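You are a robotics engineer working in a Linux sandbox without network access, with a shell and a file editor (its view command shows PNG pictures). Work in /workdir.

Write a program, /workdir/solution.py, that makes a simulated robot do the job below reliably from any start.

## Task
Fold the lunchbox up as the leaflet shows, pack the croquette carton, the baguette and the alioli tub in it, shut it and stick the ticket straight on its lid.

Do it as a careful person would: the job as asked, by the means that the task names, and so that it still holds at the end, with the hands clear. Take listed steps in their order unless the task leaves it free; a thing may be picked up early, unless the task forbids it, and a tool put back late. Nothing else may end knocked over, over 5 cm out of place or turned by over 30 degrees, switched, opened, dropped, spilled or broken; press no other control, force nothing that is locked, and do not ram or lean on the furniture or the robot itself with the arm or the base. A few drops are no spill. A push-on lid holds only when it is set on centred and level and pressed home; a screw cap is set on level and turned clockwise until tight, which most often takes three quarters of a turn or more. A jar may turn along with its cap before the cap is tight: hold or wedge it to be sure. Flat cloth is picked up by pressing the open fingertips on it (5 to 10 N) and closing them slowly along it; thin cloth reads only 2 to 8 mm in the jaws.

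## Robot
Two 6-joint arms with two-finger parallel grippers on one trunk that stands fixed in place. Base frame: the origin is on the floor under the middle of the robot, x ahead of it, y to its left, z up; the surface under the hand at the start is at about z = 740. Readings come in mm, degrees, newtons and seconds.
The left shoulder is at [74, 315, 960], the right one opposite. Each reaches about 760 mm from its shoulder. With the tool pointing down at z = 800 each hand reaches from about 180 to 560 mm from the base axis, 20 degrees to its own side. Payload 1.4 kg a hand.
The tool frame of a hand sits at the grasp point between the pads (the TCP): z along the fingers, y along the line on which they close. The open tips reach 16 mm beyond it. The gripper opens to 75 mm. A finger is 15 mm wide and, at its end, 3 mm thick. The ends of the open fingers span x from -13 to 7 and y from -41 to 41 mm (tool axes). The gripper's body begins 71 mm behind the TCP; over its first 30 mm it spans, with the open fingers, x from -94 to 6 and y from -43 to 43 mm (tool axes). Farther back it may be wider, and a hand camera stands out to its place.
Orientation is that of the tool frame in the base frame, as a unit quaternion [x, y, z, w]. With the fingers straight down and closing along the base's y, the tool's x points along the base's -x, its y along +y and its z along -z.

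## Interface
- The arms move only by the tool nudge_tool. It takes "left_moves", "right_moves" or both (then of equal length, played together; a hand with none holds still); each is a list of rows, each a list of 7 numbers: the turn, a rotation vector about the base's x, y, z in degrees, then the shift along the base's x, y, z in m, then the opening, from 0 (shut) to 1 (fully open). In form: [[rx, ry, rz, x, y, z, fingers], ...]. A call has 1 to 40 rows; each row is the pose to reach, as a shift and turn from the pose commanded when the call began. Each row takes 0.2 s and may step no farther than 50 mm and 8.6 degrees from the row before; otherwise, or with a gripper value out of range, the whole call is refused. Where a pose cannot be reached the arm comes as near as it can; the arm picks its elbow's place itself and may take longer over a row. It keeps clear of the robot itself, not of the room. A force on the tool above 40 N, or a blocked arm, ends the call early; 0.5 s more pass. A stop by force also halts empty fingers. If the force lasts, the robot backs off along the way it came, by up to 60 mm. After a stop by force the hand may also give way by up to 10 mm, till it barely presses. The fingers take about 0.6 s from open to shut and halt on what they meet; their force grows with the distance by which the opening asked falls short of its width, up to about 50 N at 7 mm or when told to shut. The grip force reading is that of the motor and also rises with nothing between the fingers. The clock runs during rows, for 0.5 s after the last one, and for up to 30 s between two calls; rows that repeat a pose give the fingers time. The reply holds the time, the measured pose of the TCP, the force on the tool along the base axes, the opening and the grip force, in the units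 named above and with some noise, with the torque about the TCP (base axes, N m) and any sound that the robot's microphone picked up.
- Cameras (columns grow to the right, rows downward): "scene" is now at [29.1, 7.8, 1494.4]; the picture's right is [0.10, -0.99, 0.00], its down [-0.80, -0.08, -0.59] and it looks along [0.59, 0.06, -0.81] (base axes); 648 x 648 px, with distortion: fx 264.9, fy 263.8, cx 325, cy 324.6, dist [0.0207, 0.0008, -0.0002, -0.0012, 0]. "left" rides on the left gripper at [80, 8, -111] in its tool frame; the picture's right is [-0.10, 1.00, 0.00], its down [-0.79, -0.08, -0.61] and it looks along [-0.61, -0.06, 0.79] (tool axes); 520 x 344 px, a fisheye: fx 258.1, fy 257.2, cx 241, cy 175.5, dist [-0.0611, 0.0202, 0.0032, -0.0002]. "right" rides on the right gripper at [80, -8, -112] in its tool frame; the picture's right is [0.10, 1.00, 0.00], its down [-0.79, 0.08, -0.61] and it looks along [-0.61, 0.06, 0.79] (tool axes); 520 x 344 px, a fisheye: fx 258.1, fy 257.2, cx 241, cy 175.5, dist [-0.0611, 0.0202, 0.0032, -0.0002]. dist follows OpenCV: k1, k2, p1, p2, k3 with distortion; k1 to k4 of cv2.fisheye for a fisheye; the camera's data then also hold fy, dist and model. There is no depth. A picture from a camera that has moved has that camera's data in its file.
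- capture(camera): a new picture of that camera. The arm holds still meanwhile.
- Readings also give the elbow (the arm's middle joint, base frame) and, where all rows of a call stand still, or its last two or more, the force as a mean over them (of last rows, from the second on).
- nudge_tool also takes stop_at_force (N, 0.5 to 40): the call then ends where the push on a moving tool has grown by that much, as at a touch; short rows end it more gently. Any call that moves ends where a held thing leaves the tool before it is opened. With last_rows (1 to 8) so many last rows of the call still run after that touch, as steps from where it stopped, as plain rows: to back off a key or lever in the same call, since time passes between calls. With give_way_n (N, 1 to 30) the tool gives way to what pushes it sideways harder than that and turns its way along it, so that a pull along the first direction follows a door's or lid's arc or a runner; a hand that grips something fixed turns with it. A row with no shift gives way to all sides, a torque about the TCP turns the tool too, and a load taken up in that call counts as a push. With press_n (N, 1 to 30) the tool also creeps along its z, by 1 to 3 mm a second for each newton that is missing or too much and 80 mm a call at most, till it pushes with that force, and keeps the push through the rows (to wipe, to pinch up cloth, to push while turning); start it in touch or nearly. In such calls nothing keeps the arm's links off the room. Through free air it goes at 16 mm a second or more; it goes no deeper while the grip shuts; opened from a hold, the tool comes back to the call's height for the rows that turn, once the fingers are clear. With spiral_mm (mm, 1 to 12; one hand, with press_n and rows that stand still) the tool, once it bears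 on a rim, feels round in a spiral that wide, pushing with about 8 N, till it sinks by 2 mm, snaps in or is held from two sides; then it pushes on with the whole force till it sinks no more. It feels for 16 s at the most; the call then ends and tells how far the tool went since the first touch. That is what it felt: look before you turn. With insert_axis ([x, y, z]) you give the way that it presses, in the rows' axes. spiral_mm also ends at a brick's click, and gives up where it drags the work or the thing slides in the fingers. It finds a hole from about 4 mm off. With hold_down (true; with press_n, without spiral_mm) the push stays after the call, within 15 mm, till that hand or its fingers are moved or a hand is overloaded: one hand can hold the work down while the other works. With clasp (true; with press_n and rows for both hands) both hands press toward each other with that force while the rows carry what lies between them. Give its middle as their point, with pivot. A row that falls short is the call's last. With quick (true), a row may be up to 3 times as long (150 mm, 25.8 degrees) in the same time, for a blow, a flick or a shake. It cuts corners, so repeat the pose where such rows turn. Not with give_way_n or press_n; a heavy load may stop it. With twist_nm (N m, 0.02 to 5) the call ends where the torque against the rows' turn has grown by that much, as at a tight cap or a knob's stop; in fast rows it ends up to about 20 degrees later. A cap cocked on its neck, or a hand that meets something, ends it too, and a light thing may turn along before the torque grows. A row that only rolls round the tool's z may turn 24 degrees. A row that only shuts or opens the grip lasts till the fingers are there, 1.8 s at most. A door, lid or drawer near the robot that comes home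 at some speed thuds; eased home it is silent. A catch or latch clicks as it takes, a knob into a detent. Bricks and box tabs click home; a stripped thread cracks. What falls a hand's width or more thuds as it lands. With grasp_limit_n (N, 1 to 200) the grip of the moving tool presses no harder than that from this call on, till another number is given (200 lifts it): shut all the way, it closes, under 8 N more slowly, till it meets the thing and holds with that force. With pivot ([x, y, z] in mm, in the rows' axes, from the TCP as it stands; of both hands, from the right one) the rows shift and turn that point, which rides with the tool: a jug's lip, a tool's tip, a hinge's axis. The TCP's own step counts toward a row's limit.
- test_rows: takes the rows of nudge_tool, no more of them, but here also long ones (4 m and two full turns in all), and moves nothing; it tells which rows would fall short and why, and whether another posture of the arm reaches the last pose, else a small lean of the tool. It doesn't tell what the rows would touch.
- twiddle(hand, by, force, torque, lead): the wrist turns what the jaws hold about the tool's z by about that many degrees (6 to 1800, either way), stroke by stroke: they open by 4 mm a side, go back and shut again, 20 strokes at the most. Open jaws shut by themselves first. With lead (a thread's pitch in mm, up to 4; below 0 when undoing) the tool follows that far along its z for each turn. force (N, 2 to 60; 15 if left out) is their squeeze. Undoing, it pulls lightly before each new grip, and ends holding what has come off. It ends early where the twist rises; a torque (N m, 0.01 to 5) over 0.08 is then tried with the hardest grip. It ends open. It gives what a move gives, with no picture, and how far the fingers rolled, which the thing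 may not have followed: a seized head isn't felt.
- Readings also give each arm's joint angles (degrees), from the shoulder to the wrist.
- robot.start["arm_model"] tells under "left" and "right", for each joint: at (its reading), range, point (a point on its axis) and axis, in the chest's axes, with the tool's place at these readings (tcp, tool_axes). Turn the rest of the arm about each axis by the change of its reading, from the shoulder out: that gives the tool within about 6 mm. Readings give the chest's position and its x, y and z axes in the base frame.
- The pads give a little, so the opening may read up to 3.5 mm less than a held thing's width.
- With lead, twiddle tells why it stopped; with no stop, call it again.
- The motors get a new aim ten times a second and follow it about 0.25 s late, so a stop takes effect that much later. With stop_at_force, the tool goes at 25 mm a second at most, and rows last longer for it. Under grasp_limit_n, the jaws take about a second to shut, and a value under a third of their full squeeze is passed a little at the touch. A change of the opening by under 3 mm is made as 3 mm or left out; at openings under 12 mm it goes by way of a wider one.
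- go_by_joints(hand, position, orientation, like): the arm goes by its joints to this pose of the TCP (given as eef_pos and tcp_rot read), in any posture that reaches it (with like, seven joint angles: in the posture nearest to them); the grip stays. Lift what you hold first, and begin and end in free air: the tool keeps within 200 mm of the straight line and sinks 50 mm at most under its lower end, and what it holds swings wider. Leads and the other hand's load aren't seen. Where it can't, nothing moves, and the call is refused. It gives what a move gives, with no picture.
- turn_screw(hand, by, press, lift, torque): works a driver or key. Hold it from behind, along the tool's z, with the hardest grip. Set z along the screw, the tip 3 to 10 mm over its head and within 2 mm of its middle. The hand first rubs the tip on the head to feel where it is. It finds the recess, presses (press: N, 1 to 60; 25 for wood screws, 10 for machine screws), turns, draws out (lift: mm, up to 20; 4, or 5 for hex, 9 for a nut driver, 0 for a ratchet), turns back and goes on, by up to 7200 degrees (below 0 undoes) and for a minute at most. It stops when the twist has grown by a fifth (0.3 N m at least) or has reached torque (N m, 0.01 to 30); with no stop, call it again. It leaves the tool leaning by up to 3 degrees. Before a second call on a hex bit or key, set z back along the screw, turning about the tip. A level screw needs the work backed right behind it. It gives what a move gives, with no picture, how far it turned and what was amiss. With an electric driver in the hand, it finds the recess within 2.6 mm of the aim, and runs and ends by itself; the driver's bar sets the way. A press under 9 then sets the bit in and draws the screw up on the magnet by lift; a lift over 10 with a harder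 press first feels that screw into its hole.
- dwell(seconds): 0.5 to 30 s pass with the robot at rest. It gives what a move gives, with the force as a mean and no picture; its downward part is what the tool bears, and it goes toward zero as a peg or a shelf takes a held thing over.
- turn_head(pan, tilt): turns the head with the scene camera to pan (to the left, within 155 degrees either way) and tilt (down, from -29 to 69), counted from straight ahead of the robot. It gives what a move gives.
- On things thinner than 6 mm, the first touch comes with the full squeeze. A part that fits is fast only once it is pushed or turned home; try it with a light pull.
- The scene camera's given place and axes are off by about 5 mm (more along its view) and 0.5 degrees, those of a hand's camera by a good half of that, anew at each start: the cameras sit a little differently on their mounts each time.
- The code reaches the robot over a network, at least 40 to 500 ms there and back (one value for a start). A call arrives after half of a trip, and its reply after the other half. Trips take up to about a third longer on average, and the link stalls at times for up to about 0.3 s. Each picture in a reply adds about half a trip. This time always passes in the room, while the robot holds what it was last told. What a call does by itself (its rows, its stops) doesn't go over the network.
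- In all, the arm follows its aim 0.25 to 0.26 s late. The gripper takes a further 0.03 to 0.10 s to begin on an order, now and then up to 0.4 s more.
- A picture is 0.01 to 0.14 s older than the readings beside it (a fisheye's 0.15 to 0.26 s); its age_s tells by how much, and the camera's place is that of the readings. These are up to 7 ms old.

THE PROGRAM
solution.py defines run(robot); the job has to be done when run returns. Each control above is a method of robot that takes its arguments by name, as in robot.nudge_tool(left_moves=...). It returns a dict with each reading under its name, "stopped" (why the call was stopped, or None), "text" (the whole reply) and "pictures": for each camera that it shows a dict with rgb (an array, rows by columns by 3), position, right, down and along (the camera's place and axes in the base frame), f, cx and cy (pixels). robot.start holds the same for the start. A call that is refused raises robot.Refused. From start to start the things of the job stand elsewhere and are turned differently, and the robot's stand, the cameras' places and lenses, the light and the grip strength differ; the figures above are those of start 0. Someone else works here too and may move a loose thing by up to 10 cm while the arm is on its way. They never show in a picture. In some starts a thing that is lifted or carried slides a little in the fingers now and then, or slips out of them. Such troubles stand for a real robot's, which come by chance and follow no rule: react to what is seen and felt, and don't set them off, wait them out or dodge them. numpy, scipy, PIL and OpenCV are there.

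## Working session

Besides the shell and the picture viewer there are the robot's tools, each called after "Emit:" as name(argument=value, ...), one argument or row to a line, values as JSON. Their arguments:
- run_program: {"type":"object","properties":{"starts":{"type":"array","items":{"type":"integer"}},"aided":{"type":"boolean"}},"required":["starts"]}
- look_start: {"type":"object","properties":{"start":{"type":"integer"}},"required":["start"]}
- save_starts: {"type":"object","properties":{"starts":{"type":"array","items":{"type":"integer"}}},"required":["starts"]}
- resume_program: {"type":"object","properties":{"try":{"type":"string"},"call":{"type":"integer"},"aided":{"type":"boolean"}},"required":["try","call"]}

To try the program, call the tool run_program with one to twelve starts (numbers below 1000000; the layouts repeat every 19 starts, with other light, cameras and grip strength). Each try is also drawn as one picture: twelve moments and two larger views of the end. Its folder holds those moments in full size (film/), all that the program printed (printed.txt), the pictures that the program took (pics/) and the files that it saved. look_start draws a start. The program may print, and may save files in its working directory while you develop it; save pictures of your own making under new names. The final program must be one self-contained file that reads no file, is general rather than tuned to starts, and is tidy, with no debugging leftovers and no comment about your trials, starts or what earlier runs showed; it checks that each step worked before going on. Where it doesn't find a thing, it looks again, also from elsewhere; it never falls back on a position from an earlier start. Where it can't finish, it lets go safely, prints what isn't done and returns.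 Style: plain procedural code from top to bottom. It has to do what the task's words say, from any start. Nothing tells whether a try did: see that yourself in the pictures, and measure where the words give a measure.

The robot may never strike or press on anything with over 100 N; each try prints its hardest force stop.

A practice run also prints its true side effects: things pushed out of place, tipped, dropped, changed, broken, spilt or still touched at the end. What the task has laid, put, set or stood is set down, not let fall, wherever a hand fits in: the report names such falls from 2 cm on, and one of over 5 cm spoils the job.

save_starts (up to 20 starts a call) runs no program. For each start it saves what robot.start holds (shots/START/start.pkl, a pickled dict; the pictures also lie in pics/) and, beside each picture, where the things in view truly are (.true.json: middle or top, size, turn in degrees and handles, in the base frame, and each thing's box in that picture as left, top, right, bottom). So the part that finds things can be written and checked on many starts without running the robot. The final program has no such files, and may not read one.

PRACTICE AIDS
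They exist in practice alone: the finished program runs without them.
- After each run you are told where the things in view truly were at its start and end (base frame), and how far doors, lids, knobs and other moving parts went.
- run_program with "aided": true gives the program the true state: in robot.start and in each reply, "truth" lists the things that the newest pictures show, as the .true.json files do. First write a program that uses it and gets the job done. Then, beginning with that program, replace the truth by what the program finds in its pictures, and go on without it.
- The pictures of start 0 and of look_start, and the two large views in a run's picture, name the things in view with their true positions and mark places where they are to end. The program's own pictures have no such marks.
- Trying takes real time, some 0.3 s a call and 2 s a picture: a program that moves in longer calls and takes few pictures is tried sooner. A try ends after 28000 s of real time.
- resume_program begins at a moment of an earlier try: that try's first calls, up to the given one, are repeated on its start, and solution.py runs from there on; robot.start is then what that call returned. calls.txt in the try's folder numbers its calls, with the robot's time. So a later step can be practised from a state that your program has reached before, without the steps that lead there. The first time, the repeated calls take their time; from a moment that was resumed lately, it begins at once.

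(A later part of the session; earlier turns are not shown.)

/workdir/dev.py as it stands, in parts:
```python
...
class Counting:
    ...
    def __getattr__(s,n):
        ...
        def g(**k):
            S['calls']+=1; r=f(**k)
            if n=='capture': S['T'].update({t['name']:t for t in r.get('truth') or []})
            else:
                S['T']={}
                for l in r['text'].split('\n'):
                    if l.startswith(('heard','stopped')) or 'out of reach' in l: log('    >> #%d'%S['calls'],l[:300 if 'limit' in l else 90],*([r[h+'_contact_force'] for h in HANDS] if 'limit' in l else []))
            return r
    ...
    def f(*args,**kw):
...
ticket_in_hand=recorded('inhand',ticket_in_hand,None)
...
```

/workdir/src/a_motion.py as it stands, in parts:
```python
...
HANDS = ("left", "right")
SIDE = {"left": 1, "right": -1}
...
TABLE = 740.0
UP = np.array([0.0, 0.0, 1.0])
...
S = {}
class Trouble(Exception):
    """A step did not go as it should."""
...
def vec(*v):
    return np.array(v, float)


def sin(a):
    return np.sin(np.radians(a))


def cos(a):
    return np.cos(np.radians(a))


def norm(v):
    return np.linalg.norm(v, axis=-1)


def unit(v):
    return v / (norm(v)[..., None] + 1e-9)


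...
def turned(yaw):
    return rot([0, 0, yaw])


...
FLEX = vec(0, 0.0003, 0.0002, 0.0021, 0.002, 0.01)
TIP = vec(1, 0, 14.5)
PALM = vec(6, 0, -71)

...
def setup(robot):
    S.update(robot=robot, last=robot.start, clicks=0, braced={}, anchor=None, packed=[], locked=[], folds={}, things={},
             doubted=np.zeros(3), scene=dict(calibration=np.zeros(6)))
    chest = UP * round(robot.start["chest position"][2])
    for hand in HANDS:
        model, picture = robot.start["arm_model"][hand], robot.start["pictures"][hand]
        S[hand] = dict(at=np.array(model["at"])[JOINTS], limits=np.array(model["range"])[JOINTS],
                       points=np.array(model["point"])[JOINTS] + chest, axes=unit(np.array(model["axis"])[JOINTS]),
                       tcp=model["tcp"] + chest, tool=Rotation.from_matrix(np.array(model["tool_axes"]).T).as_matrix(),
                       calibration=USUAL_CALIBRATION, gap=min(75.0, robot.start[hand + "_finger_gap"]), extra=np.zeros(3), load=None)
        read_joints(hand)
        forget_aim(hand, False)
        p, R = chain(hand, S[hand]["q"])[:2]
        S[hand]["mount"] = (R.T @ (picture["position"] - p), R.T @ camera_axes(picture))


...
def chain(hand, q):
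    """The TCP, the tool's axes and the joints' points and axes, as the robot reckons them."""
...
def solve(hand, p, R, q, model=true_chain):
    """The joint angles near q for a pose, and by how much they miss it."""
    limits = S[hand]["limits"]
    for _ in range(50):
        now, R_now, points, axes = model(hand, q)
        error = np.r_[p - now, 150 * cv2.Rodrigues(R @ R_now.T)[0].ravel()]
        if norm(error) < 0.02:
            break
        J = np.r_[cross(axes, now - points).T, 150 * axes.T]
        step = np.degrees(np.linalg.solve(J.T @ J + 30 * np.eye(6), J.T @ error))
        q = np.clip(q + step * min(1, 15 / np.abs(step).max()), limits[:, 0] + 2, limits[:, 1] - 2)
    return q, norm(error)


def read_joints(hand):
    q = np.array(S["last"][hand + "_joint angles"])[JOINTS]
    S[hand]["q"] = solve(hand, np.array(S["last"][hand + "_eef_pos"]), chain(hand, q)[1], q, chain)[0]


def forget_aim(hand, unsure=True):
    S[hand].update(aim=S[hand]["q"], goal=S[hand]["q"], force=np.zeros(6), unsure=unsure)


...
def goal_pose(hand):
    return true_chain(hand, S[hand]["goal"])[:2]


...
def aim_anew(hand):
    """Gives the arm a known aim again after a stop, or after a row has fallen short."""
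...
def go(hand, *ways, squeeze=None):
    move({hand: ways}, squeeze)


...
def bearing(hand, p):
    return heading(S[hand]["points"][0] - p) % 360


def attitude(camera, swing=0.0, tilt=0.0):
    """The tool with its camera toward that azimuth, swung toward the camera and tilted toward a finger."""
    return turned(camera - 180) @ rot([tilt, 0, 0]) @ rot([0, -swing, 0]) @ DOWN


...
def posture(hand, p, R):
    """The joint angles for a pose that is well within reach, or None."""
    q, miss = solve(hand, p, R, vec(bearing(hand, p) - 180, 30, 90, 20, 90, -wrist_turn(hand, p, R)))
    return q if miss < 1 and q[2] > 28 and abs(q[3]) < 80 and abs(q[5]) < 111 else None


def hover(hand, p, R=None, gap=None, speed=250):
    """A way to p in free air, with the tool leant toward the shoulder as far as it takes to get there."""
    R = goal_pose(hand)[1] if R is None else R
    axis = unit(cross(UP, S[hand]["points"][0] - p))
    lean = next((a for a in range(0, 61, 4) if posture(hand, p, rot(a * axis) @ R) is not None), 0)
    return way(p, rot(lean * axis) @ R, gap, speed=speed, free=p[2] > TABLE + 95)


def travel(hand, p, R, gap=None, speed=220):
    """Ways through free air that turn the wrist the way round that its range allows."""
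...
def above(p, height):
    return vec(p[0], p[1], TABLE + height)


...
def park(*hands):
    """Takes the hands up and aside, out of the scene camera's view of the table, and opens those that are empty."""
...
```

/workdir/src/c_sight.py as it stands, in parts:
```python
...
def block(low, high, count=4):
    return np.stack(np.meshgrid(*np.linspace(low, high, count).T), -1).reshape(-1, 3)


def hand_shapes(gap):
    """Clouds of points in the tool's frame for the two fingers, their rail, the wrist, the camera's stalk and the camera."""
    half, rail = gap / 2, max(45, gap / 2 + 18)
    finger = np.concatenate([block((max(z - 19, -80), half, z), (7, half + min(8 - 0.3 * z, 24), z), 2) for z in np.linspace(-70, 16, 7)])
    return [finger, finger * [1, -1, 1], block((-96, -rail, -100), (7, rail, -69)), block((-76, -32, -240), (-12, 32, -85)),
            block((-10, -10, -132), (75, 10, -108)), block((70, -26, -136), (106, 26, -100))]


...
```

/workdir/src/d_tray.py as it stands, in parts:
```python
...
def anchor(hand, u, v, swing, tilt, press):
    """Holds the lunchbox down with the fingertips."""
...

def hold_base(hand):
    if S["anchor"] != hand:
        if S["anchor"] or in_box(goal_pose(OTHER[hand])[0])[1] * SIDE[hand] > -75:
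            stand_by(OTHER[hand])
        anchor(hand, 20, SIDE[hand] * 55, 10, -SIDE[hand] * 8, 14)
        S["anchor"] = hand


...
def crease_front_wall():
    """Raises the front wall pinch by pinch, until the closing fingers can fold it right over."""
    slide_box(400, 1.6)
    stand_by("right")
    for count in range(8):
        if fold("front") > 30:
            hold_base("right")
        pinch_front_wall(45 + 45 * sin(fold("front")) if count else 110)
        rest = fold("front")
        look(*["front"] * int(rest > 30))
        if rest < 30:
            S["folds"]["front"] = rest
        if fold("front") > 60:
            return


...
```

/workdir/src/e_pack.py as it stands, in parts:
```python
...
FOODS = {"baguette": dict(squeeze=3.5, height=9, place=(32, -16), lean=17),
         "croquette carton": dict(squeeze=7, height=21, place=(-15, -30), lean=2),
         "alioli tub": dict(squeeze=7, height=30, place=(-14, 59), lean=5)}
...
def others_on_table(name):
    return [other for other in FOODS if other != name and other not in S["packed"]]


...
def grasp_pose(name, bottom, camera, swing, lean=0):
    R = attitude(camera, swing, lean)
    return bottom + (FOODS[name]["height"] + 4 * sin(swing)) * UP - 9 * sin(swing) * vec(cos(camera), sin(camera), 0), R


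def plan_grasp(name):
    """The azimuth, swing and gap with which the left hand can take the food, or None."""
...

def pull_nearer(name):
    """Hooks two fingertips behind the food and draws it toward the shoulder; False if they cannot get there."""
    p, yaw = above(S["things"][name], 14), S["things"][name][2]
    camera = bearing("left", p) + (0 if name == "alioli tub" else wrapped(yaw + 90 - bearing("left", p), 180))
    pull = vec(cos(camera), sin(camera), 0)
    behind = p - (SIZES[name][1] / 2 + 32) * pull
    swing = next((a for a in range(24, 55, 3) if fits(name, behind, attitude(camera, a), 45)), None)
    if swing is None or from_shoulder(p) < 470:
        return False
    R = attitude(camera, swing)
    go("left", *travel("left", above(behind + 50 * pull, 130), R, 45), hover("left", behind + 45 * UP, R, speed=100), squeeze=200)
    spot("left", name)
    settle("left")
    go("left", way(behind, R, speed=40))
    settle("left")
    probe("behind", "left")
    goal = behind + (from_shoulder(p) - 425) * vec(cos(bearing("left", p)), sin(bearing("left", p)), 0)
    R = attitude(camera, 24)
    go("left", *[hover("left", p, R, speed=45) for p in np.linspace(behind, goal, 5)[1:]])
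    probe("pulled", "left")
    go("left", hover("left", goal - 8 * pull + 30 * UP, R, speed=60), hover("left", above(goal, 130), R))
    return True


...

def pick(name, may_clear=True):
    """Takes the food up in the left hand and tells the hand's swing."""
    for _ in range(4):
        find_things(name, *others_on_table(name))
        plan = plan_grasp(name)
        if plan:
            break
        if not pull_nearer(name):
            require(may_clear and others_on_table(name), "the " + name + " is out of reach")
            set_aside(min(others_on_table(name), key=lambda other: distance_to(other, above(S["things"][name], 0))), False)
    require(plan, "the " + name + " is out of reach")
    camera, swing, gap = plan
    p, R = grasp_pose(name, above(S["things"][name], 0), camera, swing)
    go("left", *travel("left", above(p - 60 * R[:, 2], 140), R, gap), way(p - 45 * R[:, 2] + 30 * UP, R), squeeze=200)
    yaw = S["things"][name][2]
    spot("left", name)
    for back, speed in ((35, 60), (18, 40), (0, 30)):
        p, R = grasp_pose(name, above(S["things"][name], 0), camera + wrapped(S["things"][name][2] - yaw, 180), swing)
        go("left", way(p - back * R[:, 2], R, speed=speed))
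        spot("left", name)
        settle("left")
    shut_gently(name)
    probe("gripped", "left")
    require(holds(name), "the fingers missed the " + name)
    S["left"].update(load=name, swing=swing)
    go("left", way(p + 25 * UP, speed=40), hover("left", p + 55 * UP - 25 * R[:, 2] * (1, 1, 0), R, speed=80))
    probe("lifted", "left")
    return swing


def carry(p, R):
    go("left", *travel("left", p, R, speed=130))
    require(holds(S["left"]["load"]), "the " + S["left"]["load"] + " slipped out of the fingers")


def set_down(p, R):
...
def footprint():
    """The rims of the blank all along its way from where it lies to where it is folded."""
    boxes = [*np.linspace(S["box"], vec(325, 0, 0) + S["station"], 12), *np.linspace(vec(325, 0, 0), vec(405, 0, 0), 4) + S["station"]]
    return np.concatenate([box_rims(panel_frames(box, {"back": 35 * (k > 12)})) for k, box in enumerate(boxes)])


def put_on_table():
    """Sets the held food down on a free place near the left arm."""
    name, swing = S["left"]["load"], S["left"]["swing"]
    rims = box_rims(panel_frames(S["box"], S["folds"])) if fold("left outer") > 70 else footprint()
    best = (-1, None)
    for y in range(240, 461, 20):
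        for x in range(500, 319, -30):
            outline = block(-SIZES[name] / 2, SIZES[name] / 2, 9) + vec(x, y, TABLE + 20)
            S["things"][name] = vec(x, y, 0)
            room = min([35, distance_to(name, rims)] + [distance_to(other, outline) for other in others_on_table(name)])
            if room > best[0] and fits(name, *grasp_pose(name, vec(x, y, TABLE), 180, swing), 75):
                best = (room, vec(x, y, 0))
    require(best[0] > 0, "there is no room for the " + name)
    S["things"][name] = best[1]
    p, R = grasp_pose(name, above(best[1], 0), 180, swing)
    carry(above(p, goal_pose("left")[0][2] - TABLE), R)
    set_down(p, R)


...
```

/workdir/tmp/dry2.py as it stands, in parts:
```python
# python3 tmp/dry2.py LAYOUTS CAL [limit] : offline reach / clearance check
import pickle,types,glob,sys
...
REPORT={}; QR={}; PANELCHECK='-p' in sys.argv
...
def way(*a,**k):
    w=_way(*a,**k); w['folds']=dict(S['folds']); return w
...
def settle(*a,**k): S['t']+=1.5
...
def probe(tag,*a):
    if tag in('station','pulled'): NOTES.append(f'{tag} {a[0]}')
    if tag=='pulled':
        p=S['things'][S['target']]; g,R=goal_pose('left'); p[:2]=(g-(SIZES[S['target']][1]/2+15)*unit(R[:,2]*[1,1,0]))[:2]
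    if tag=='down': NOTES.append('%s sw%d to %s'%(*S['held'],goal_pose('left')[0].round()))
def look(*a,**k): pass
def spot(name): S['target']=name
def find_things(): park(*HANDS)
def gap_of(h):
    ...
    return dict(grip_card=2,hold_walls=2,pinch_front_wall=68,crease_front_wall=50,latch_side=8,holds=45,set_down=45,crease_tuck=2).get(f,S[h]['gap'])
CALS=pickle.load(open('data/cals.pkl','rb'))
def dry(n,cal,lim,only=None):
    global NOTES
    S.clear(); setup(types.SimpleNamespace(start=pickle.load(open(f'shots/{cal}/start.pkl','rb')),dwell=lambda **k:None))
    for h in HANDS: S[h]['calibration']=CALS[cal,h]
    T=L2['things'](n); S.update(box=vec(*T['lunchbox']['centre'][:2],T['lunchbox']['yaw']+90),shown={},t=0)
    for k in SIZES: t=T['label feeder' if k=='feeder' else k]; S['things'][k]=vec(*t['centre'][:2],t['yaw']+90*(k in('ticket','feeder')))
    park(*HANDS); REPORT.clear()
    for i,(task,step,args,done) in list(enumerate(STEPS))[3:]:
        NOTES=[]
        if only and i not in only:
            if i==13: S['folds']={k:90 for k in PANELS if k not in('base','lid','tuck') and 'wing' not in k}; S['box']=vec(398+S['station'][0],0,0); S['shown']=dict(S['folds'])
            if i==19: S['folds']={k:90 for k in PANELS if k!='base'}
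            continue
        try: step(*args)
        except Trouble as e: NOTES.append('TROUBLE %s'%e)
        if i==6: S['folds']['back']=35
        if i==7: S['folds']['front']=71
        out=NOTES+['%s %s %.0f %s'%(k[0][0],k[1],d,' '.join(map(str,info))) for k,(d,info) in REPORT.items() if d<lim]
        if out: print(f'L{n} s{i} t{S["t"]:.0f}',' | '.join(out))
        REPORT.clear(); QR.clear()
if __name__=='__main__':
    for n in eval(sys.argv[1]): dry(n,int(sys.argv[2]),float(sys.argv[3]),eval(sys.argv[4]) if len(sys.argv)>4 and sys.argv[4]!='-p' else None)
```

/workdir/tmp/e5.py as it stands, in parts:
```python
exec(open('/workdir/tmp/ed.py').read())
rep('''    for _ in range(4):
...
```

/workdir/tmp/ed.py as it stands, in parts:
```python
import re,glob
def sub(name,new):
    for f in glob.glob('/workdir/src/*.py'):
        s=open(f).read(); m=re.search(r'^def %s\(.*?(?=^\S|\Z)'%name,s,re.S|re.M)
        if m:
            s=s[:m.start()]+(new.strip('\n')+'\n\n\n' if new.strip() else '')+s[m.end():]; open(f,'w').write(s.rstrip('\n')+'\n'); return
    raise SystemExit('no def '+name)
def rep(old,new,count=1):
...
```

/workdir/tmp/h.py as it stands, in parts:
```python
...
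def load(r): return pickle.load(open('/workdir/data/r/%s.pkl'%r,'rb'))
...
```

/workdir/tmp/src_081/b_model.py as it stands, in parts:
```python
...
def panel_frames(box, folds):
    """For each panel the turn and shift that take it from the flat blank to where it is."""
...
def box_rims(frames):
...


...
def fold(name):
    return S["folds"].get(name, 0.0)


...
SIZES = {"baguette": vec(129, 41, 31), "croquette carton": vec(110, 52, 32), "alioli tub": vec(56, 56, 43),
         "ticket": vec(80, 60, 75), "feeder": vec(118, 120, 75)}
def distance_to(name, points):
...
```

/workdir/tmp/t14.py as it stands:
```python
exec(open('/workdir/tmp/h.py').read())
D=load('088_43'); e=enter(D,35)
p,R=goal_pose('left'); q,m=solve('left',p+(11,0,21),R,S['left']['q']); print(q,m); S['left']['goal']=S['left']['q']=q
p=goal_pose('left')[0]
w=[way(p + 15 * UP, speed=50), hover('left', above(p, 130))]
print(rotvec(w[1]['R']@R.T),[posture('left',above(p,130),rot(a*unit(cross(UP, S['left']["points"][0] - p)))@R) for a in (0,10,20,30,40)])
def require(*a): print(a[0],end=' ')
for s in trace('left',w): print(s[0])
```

```bash
cd /workdir && cat > tmp/e.py <<'E'
exec(open('/workdir/tmp/ed.py').read())
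rep("J.T @ J + 30 * np.eye(6)","J.T @ J + (30 + 150 * min(norm(error), 60)) * np.eye(6)")
sub('fits','''
def room_around(name, rims):
    """How far the food lies from these rims and from the other food."""
    place = S["things"][name]
    cloud = block(-SIZES[name] / 2, SIZES[name] / 2, 9) @ turned(place[2]).T + above(place, 20)
    return min([distance_to(name, rims)] + [distance_to(other, cloud) for other in others_on_table(name)])


def lane(name):
    """Points on the way from the food to the left arm."""
    return np.linspace(above(S["things"][name], 20), vec(380, 300, TABLE + 20), 20)


def fits(name, p, R, gap):
    """Whether the left hand gets there with ease, and without touching the robot, the lunchbox or other food."""
    cloud = (np.concatenate(hand_shapes(gap)) - TIP) @ R.T + p
    rims = box_rims(panel_frames(S["box"], S["folds"]))
    return (np.all((cloud[:, 0] > 200) | (cloud[:, 2] > 875)) and cloud[:, 2].min() > TABLE
            and all(distance_to(other, cloud) > 3 for other in others_on_table(name))
            and np.all(norm(rims[rims[:, 2] > TABLE + 8, None] - cloud) > 10)
            and posture("left", p + (12, 0, 0), R) is not None and posture("left", p - 45 * R[:, 2] + 25 * UP, R) is not None)
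''')
sub('pull_nearer','''
def plan_drag(name):
    """The poses with which the left fingertips draw the food, by its top, to where it can be taken, or None."""
    start, rims = S["things"][name], box_rims(panel_frames(S["box"], S["folds"]))
    camera, room = bearing("left", above(start, 0)), min(12, room_around(name, rims) - 2)
    touches = [(vec(ahead * cos(camera), ahead * sin(camera), SIZES[name][2] + 2), swing) for ahead in (-7, 8, 20) for swing in range(24, 61, 4)]
    touches = [(touch, swing) for touch, swing in touches if fits(name, above(start, 0) + touch, attitude(camera, swing), 22)]
    goals = sorted((vec(x, y, start[2]) for x in (450, 400) for y in range(250, 451, 40)), key=lambda goal: norm(goal - start))
    for touch, swing in touches[:1]:
        for goal in goals:
            poses = []
            for k in np.linspace(0, 1, 9):
                S["things"][name] = start + (goal - start) * k
                pose = (above(S["things"][name], 0) + touch, attitude(camera, swing + (24 - swing) * k))
                if room_around(name, rims) > room and fits(name, *pose, 22):
                    poses.append(pose)
            good = len(poses) == 9 and norm(goal - start) > 45 and plan_grasp(name)
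            S["things"][name] = start
            if good:
                return poses
    return None


def drag(name, poses):
    (p, R), (end, R_end) = poses[0], poses[-1]
    go("left", *travel("left", above(p - 70 * R[:, 2], 130), R, 22), hover("left", p - 40 * R[:, 2] + 20 * UP, R, speed=100), squeeze=200)
    spot("left", name)
    go("left", way(p + 8 * UP, R, speed=50))
    settle("left", 2)
    go("left", way(p, speed=20), way(force=-2.5 * UP, rows=4))
    probe("on top", "left")
    go("left", *[way(*pose, force=unit(end - p) - 2.5 * UP, speed=80) for pose in poses[1:]], way(force=-2 * UP, rows=2))
    probe("dragged", "left")
    go("left", way(rows=2), way(end + 25 * UP, speed=50), hover("left", above(end, 130), R_end))


def get_at(name):
    """Plans a grasp of the food. If there is none, it first draws the food nearer or sets other food aside."""
    movable = others_on_table(name)
    for _ in range(6):
        find_things(name, *others_on_table(name))
        plan = plan_grasp(name)
        if plan:
            return plan
        poses = plan_drag(name)
        if poses:
            drag(name, poses)
            continue
        movable.sort(key=lambda other: distance_to(other, lane(name)))
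        other = next((other for other in movable if plan_grasp(other) or plan_drag(other)), None)
        if not other:
            break
        movable.remove(other)
        set_aside(other)
    raise Trouble("the " + name + " is out of reach")
''')
s=open('src/e_pack.py').read()
a=s.index('def pick(name, may_clear=True):'); b=s.index('    camera, swing, gap = plan\n')
s=s[:a]+'''def pick(name):
    """Takes the food up in the left hand and tells the hand's swing."""
    camera, swing, gap = get_at(name)
'''+s[b+len('    camera, swing, gap = plan\n'):]
open('src/e_pack.py','w').write(s)
sub('put_on_table','''
def free_place(name, swing):
    """A place near the left arm that is clear of the lunchbox, of the other food and, if it can be, of the lanes to that food."""
    rims = box_rims(panel_frames(S["box"], S["folds"])) if fold("left outer") > 70 else footprint()
    best = (0, None)
    for y in range(260, 501, 20):
        for x in range(500, 319, -30):
            S["things"][name] = vec(x, y, 0)
            room = min(35, room_around(name, rims))
            score = room + 0.2 * min([80] + [distance_to(name, lane(other)) for other in others_on_table(name)])
            if room > 0 and score > best[0] and fits(name, *grasp_pose(name, vec(x, y, TABLE), 180, swing), 75):
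                best = (score, vec(x, y, 0))
    require(best[0], "there is no room for the " + name)
    return best[1]


def put_on_table():
    name, swing = S["left"]["load"], S["left"]["swing"]
    S["things"][name] = free_place(name, swing)
    p, R = grasp_pose(name, above(S["things"][name], 0), 180, swing)
    carry(above(p, goal_pose("left")[0][2] - TABLE), R)
    set_down(p, R)
''')
sub('set_aside','''
def set_aside(name):
    pick(name)
    put_on_table()
''')
s=open('tmp/dry2.py').read()
s=s.replace('''    if tag in('station','pulled'): NOTES.append(f'{tag} {a[0]}')
    if tag=='pulled':
        p=S['things'][S['target']]; g,R=goal_pose('left'); p[:2]=(g-(SIZES[S['target']][1]/2+15)*unit(R[:,2]*[1,1,0]))[:2]
    if tag=='down': NOTES.append('%s sw%d to %s'%(*S['held'],goal_pose('left')[0].round()))''','''    if tag=='dragged':
        p=S['things'][S['target']]; g,R=goal_pose('left'); NOTES.append('drag %s %s'%(S['target'][:3],p.round().astype(int))); p[:2]=(g+10*unit(R[:,2]*[1,1,0]))[:2]
    if tag=='down' and goal_pose('left')[0][1]>200: NOTES.append('%s sw%d>%s'%(S['left']['load'][:3],S['left']['swing'],goal_pose('left')[0][:2].round().astype(int)))''')
s=s.replace("def spot(name)","def spot(hand,name)").replace("def find_things():","def ticket_in_hand(): return 0,0\ndef aim_anew(h): pass\ndef find_things(*a):")
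s=s.replace("CALS=pickle.load(open('data/cals.pkl','rb'))","CALS={(int(f.split('start')[1].split('/')[0]),h):c[h]['calibration'] for f in glob.glob('runs/0[89]*/ckpt_3.pkl')+glob.glob('runs/1*/ckpt_3.pkl') for c in [pickle.load(open(f,'rb'))] for h in HANDS}")
s=s.replace("shots/{cal}/","shots/{cal%19}/").replace("def dry(n,cal,lim,only=None):","def dry(n,cal,lim,only=None,jig=None):").replace("shown={},t=0)","shown={},t=0,attempt=0)")
s=s.replace("    park(*HANDS); REPORT.clear()\n","    if jig: jig()\n    park(*HANDS); REPORT.clear()\n").replace("        if i==6:","        if i in(14,15,16): S['packed'].append(args[0]); S['left']['load']=None\n        if i==6:")
open('tmp/dry2.py','w').write(s)
E
python3 tmp/e.py; python3 tmp/t14.py | tail -3; export OMP_NUM_THREADS=1; (python3 tmp/dry2.py "range(10)" 55 -5 "[3,14,15,16]" > tmp/o1.txt 2>&1 & python3 tmp/dry2.py "range(10,19)" 55 -5 "[3,14,15,16]" > tmp/o2.txt 2>&1; wait); cat tmp/o1.txt tmp/o2.txt | sed 's/ t[0-9]* / /' | cut -c1-150
```

```text
[ -7.5  82.1  13.7  56.4  72.  -36.3]
[ -7.6  83.1   4.   63.8  71.8 -36.6]
[ -7.6  79.1   4.   65.7  71.5 -36.8]
L0 s3 cro sw12>[352 480]
L0 s14 drag bag [677 387 -51]
L1 s3 ali sw12>[502 400] | bag sw12>[352 460]
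L1 s15 drag cro [639 238 -94]
L2 s15 cro sw48>[447 420]
L2 s16 ali sw54>[507 260]
L4 s16 ali sw42>[506 260]
L5 s14 bag sw36>[505 500]
L5 s15 drag cro [649 225 -86]
L6 s3 bag sw12>[502 440]
L6 s15 ali sw12>[502 380] | drag cro [ 693  183 -104] | drag cro [ 467  247 -104]
L8 s3 cro sw48>[447 440]
L8 s16 ali sw36>[505 260]
L11 s3 bag sw12>[502 420] | cro sw30>[384 500]
L11 s16 ali sw36>[505 260]
L12 s3 cro sw12>[502 400] | bag sw12>[352 480]
L13 s3 cro sw24>[504 440] | bag sw36>[385 500]
L14 s3 bag sw12>[352 440]
L14 s15 cro sw54>[507 400]
L15 s3 bag sw12>[382 420] | cro sw48>[507 500]
L16 s3 cro sw12>[382 440] | bag sw12>[412 300]
L17 s3 ali sw12>[502 420]
L18 s3 bag sw12>[502 420] | cro sw12>[352 500]
L18 s16 ali sw48>[507 260]
```

```bash
cd /workdir && cat > tmp/e.py <<'E'
exec(open('/workdir/tmp/ed.py').read())
rep('''        read_joints(hand)
        forget_aim(hand, False)
        p, R = chain(hand, S[hand]["q"])[:2]
        S[hand]["mount"]''','''        S[hand]["limits"][2, 0] = STRAIGHT_ELBOW
        read_joints(hand)
        forget_aim(hand, False)
        p, R = chain(hand, S[hand]["q"])[:2]
        S[hand]["mount"]''')
rep('''TIP = vec(1, 0, 14.5)
''','''STRAIGHT_ELBOW = 16
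TIP = vec(1, 0, 14.5)
''')
rep("for x in (450, 400) for y in range(250, 451, 40)","for x in (425, 385) for y in range(270, 471, 40)")
E
python3 tmp/e.py; sed -i 's/^p,R=goal_pose/S["left"]["limits"][2,0]=16; p,R=goal_pose/' tmp/t14.py; python3 tmp/t14.py | tail -2
cat > tmp/t15.py <<'E'
import sys; seed=int(sys.argv[1]); N=int(sys.argv[2]); sys.argv=sys.argv[:1]
src0=open('tmp/dry2.py').read(); exec(src0[:src0.index("if __name__")])
rng=np.random.default_rng(seed)
def check_row(*a): pass
_p=print; OUT=[]
def print(*a): OUT.append(' '.join(a))
def jig():
    name=list(FOODS)[rng.integers(3)]; p0=S['things'][name].copy(); rims=box_rims(panel_frames(S['box'],{}))
    for _ in range(100):
        a=rng.uniform(0,360); S['things'][name]=p0+rng.uniform(40,100)*vec(cos(a),sin(a),0)
        if room_around(name,rims)>10 and 250<S['things'][name][0]<760: break
    OUT.append(str({k[:3]:v.round().astype(int).tolist() for k,v in S['things'].items() if k in FOODS}))
for i in range(N):
    OUT.clear(); dry(i%19,55,-50,[3,14,15,16],jig)
    if 'TROUBLE' in str(OUT): _p(*OUT[:1+next(k for k,o in enumerate(OUT) if 'TROUBLE' in o)],sep='\n   ')
E
export OMP_NUM_THREADS=1; time (python3 tmp/t15.py 1 57 > tmp/o1.txt 2>&1 & python3 tmp/t15.py 2 57 > tmp/o2.txt 2>&1; wait); cat tmp/o1.txt tmp/o2.txt | cut -c1-170 | head -50
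```

```text
[ -7.6  67.5  35.2  46.8  71.9 -36.3]
[ -7.6  59.4  42.2  43.8  71.7 -36.3]
{'bag': [677, 387, -51], 'cro': [469, 294, 56], 'ali': [450, 461, 90]}
   L0 s3 t39 cro sw12>[502 340]
   L0 s14 t108 cro sw12>[502 260] | ali sw12>[382 420] | TROUBLE the baguette is out of reach
{'bag': [487, 228, -50], 'cro': [588, 190, -94], 'ali': [265, 286, 88]}
   L1 s3 t142 ali sw12>[502 380] | bag sw12>[352 440] | ali sw12>[502 380] | bag sw12>[352 440] | TROUBLE the croquette carton is out of reach
{'bag': [487, 228, -50], 'cro': [593, 195, -94], 'ali': [265, 286, 88]}
   L1 s3 t142 ali sw12>[502 380] | bag sw12>[352 440] | ali sw12>[502 380] | bag sw12>[352 440] | TROUBLE the croquette carton is out of reach
real	5m37.195s
user	9m51.076s
sys	0m28.237s
```

```bash
cd /workdir && cat > tmp/e.py <<'E'
exec(open('/workdir/tmp/ed.py').read())
rep("room + 0.2 * min([80] +","room + 0.3 * min([125] +")
E
python3 tmp/e.py; cat > tmp/t16.py <<'E'
import sys; sys.argv=sys.argv[:1]
src0=open('tmp/dry2.py').read(); exec(src0[:src0.index("if __name__")])
def check_row(*a): pass
for L,d in ((0,{'bag': [677, 387, -51], 'cro': [469, 294, 56], 'ali': [450, 461, 90]}),(1,{'bag': [487, 228, -50], 'cro': [588, 190, -94], 'ali': [265, 286, 88]}),(15,{'cro':[684,203,-68]})):
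    def jig():
        for k in FOODS:
            if k[:3] in d: S['things'][k]=vec(*d[k[:3]])
    dry(L,55,-50,[3,14,15,16],jig)
E
cat > tmp/t17.py <<'E'
# arm-arm / plate margins per step over all calibrations
import sys; steps=eval(sys.argv[1]); keys=sys.argv[2].split(','); sys.argv=sys.argv[:1]
src0=open('tmp/dry2.py').read(); exec(src0[:src0.index("if __name__")].replace("        REPORT.clear(); QR.clear()","        [ALL.setdefault((i,k),[]).append((round(v[0]),cal,v[1])) for k,v in REPORT.items() if k[1] in keys]; REPORT.clear()").replace("if out: print","if 'TROUBLE' in str(out): print"))
ALL={}
for cal in sorted({k[0] for k in CALS if k[0]>19}): dry(7,cal,-99,steps)
for (i,k),v in sorted(ALL.items()):
    v.sort(key=lambda a:a[0])
    if v[0][0]<25: print(i,*k,[a[:2] for a in v[:3]],'max',v[-1][0],*v[0][2])
E
export OMP_NUM_THREADS=1; (python3 tmp/t16.py > tmp/o1.txt 2>&1 & timeout 560 python3 tmp/t17.py "[3,4,5,6,7,8,9,10,11]" LIMIT,HANDS,PLATE > tmp/o2.txt 2>&1; wait); cat tmp/o1.txt tmp/o2.txt | cut -c1-170 | tail -40
```

```text
L0 s3 t39 cro sw12>[502 340]
L0 s14 t108 cro sw12>[502 260] | ali sw12>[352 460] | TROUBLE the baguette is out of reach
L1 s3 t132 ali sw12>[502 440] | bag sw12>[352 500] | drag cro [588 190 -94] | cro sw12>[502 300]
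L15 s3 t39 bag sw12>[352 460]
L15 s15 t148 drag cro [684 203 -68]
4 both LIMIT [(6, 54), (9, 53), (10, 55)] max 24 [88. 63. 94.] [ 85. -63.  56.]
5 both LIMIT [(6, 54), (7, 55), (14, 53)] max 29 [85. 63.  4.] [ 88. -72.  46.]
6 right PLATE [(15, 43), (19, 53), (20, 44)] max 26 cam [ 54. -99.  45.]
7 both HANDS [(12, 39), (12, 40), (12, 42)] max 12 rail rail [-71.  84.  11.] [ 20. -55.   4.]
7 both LIMIT [(-23, 54), (-18, 55), (-15, 44)] max -7 [-71.  84.  10.] [ 20. -55.   4.]
8 both LIMIT [(-10, 55), (-9, 54), (-1, 39)] max 9 [20. 55.  4.] [-54. -72.  45.]
9 both LIMIT [(7, 54), (8, 53), (9, 55)] max 23 [-54.  72.  45.] [ 20. -55.   4.]
10 both LIMIT [(17, 54), (19, 53), (21, 43)] max 30 [ -4.  61. 111.] [ 20. -55.   4.]
11 both LIMIT [(-13, 55), (-11, 54), (-8, 53)] max 7 [20. 55.  4.] [ -4. -61. 110.]
```

```bash
cd /workdir && cat > tmp/e.py <<'E'
exec(open('/workdir/tmp/ed.py').read())
rep("anchor(hand, 20, SIDE[hand] * 55, 10, -SIDE[hand] * 8, 14)","anchor(hand, 20, SIDE[hand] * out, 10, -SIDE[hand] * 15, 14)")
rep("def hold_base(hand):","def hold_base(hand, out=58):")
rep('''            hold_base("right")
        pinch_front''','''            hold_base("right", 80)
        pinch_front''')
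rep("l[:300 if 'limit' in l else 90]","l.replace(', approached as far as the arm can','')[:110]")
E
python3 tmp/e.py; python3 tmp/lg.py '088_start54' 10,11 30 | grep -B2 -A2 '>>' | cut -c1-140; python3 tmp/lg.py '088_start53' 7 60 | grep -B2 -A2 '>>' | sed 's/: the force.*\[/ [/' | cut -c1-140;  python3 tmp/lg.py '086_start11' 7 60 | grep -B2 -A2 '>>' | sed 's/: the force.*\[/ [/'| cut -c1-140
export OMP_NUM_THREADS=1; (timeout 560 python3 tmp/t17.py "[3,13,17,18,19,20]" LIMIT,HANDS,PLATE > tmp/o1.txt 2>&1 & timeout 560 python3 tmp/t17.py "[3,4,5,6,7,8,9,10,11,12,13]" LIMIT,HANDS,PLATE > tmp/o2.txt 2>&1; wait); cat tmp/o2.txt tmp/o1.txt | cut -c1-170 | tail -40
```

```text
lifted #360 l [0,133,80]e[4,-24,5] r6F[0,1,-3] g 74.9 | [0,-1,0] LT16
up #362 l [-3,94,109]e[1,-9,3] r2F[-4,3,0] g 74.9 | [0,-1,0] LI10 LO49 LT43
>> #363 left hand out of reach, approached as far as the arm can: row 6 (row 6: the arm would meet
up #364 l [-2,62,116]e[0,0,0] r0F[0,1,1] g 74.9 | [0,-1,0] LO68 LT40
look e32 #368 [384,2,-3] moved [0,-1,0] q0.90 | ERR [0,0,0] left inner+9 left top-11 LO34 LT10 LFE.
--
lifted #385 r [2,-128,82]e[6,29,6] r7F[-2,-2,-1] g 74.9 | [1,1,0] RI3 RT18 front.
up #387 r [-3,-93,109]e[1,11,2] r3F[-4,-3,-1] g 74.9 | [1,1,0] front70 RI11 RO54 RT35
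>> #388 right hand out of reach, approached as far as the arm can: row 6 (row 6: the arm would mee
up #389 r [-3,-60,114]e[0,0,0] r0F[0,-1,0] g 74.9 | [1,1,0] RO73
look e34 #393 [384,2,-3] moved [0,1,0] q0.91 | ERR [0,0,0] right inner+5 left top-10 left inner+9 right top-6 LI11 LT11 RO36 RT14 LFE.
tipped #256 l [-87,82,13]e[0,-2,-3] r0F[-3,0,19] g 59.1 | [2,-2,0] front26
look e23 #262 [405,-3,-1] moved [3,-1,0] q0.86 | ERR [1,1,0] back36 front9
>> #270 stopped in row 6 (left hand) [-0.6, -0.7, -0.2]
pinched #272 l [-92,84,1]e[-4,0,-2] r0F[-3,1,22] g 60.1 | [1,-2,0] front12 back.
tipped #273 l [-90,84,6]e[-1,0,-2] r1F[-3,1,22] g 59.8 | [1,-2,0] front22
pinched #260 l [-92,84,1]e[-2,0,-1] r0F[-2,0,22] g 68.8 |
tipped #261 l [-90,83,9]e[1,-1,-1] r1F[-4,0,20] g 68.0 | front13 back.
>> #262 stopped in row 3 (left hand) [0.2, 0.5, 0.6]
tipped #264 l [-78,81,10]e[9,-3,-7] r2F[0,0,20] g 39.6 | back36 front6
look e23 #270 [406,-3,-1] moved [5,1,-2] q0.83 | ERR [0,0,0] front-5 front.
4 both LIMIT [(6, 54), (9, 53), (10, 55)] max 24 [88. 63. 94.] [ 85. -63.  56.]
5 both LIMIT [(6, 54), (7, 55), (14, 53)] max 29 [85. 63.  4.] [ 88. -72.  46.]
6 right PLATE [(15, 43), (19, 53), (20, 44)] max 26 cam [ 54. -99.  45.]
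7 both LIMIT [(13, 54), (16, 55), (17, 44)] max 33 [-71.  84.   9.] [ 20. -80.   4.]
8 both LIMIT [(16, 55), (17, 54), (23, 53)] max 34 [20. 58.  4.] [-54. -72.  45.]
11 both LIMIT [(15, 54), (16, 55), (20, 53)] max 36 [20. 58.  4.] [ -4. -61. 110.]
12 both LIMIT [(8, 54), (10, 55), (11, 53)] max 18 [ 26. 100.  12.] [  20. -100.   13.]
12 left PLATE [(5, 54), (6, 42), (6, 43)] max 8 cam [-14. 100. 119.]
12 right PLATE [(3, 43), (7, 56), (8, 53)] max 13 cam [  20. -100.   13.]
13 left PLATE [(6, 54), (9, 40), (9, 55)] max 13 cam [-12.  98.  68.]
L7 s17 t95 TROUBLE a place is out of reach
L7 s20 t186 TROUBLE a place is out of reach
L7 s17 t95 TROUBLE a place is out of reach
L7 s20 t186 TROUBLE a place is out of reach
L7 s17 t94 TROUBLE a place is out of reach
L7 s20 t186 TROUBLE a place is out of reach
L7 s17 t95 TROUBLE a place is out of reach
L7 s20 t186 TROUBLE a place is out of reach
L7 s17 t95 TROUBLE a place is out of reach
L7 s20 t186 TROUBLE a place is out of reach
L7 s17 t95 TROUBLE a place is out of reach
L7 s20 t186 TROUBLE a place is out of reach
L7 s17 t95 TROUBLE a place is out of reach
L7 s20 t185 TROUBLE a place is out of reach
L7 s17 t95 TROUBLE a place is out of reach
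L7 s20 t186 TROUBLE a place is out of reach
L7 s17 t96 TROUBLE a place is out of reach
L7 s20 t186 TROUBLE a place is out of reach
L7 s17 t95 TROUBLE a place is out of reach
L7 s20 t186 TROUBLE a place is out of reach
13 both LIMIT [(15, 54), (21, 55), (29, 44)] max 41 [-27.  98. 108.] [  -5. -100.   30.]
13 right PLATE [(10, 44), (13, 43), (14, 54)] max 25 cam [  -5. -100.   30.]
18 right PLATE [(17, 44), (19, 54), (21, 39)] max 28 wrist [-40.   0.  85.]
19 right PLATE [(22, 43), (24, 44), (27, 56)] max 34 rail [-64.  -5.  55.]
```

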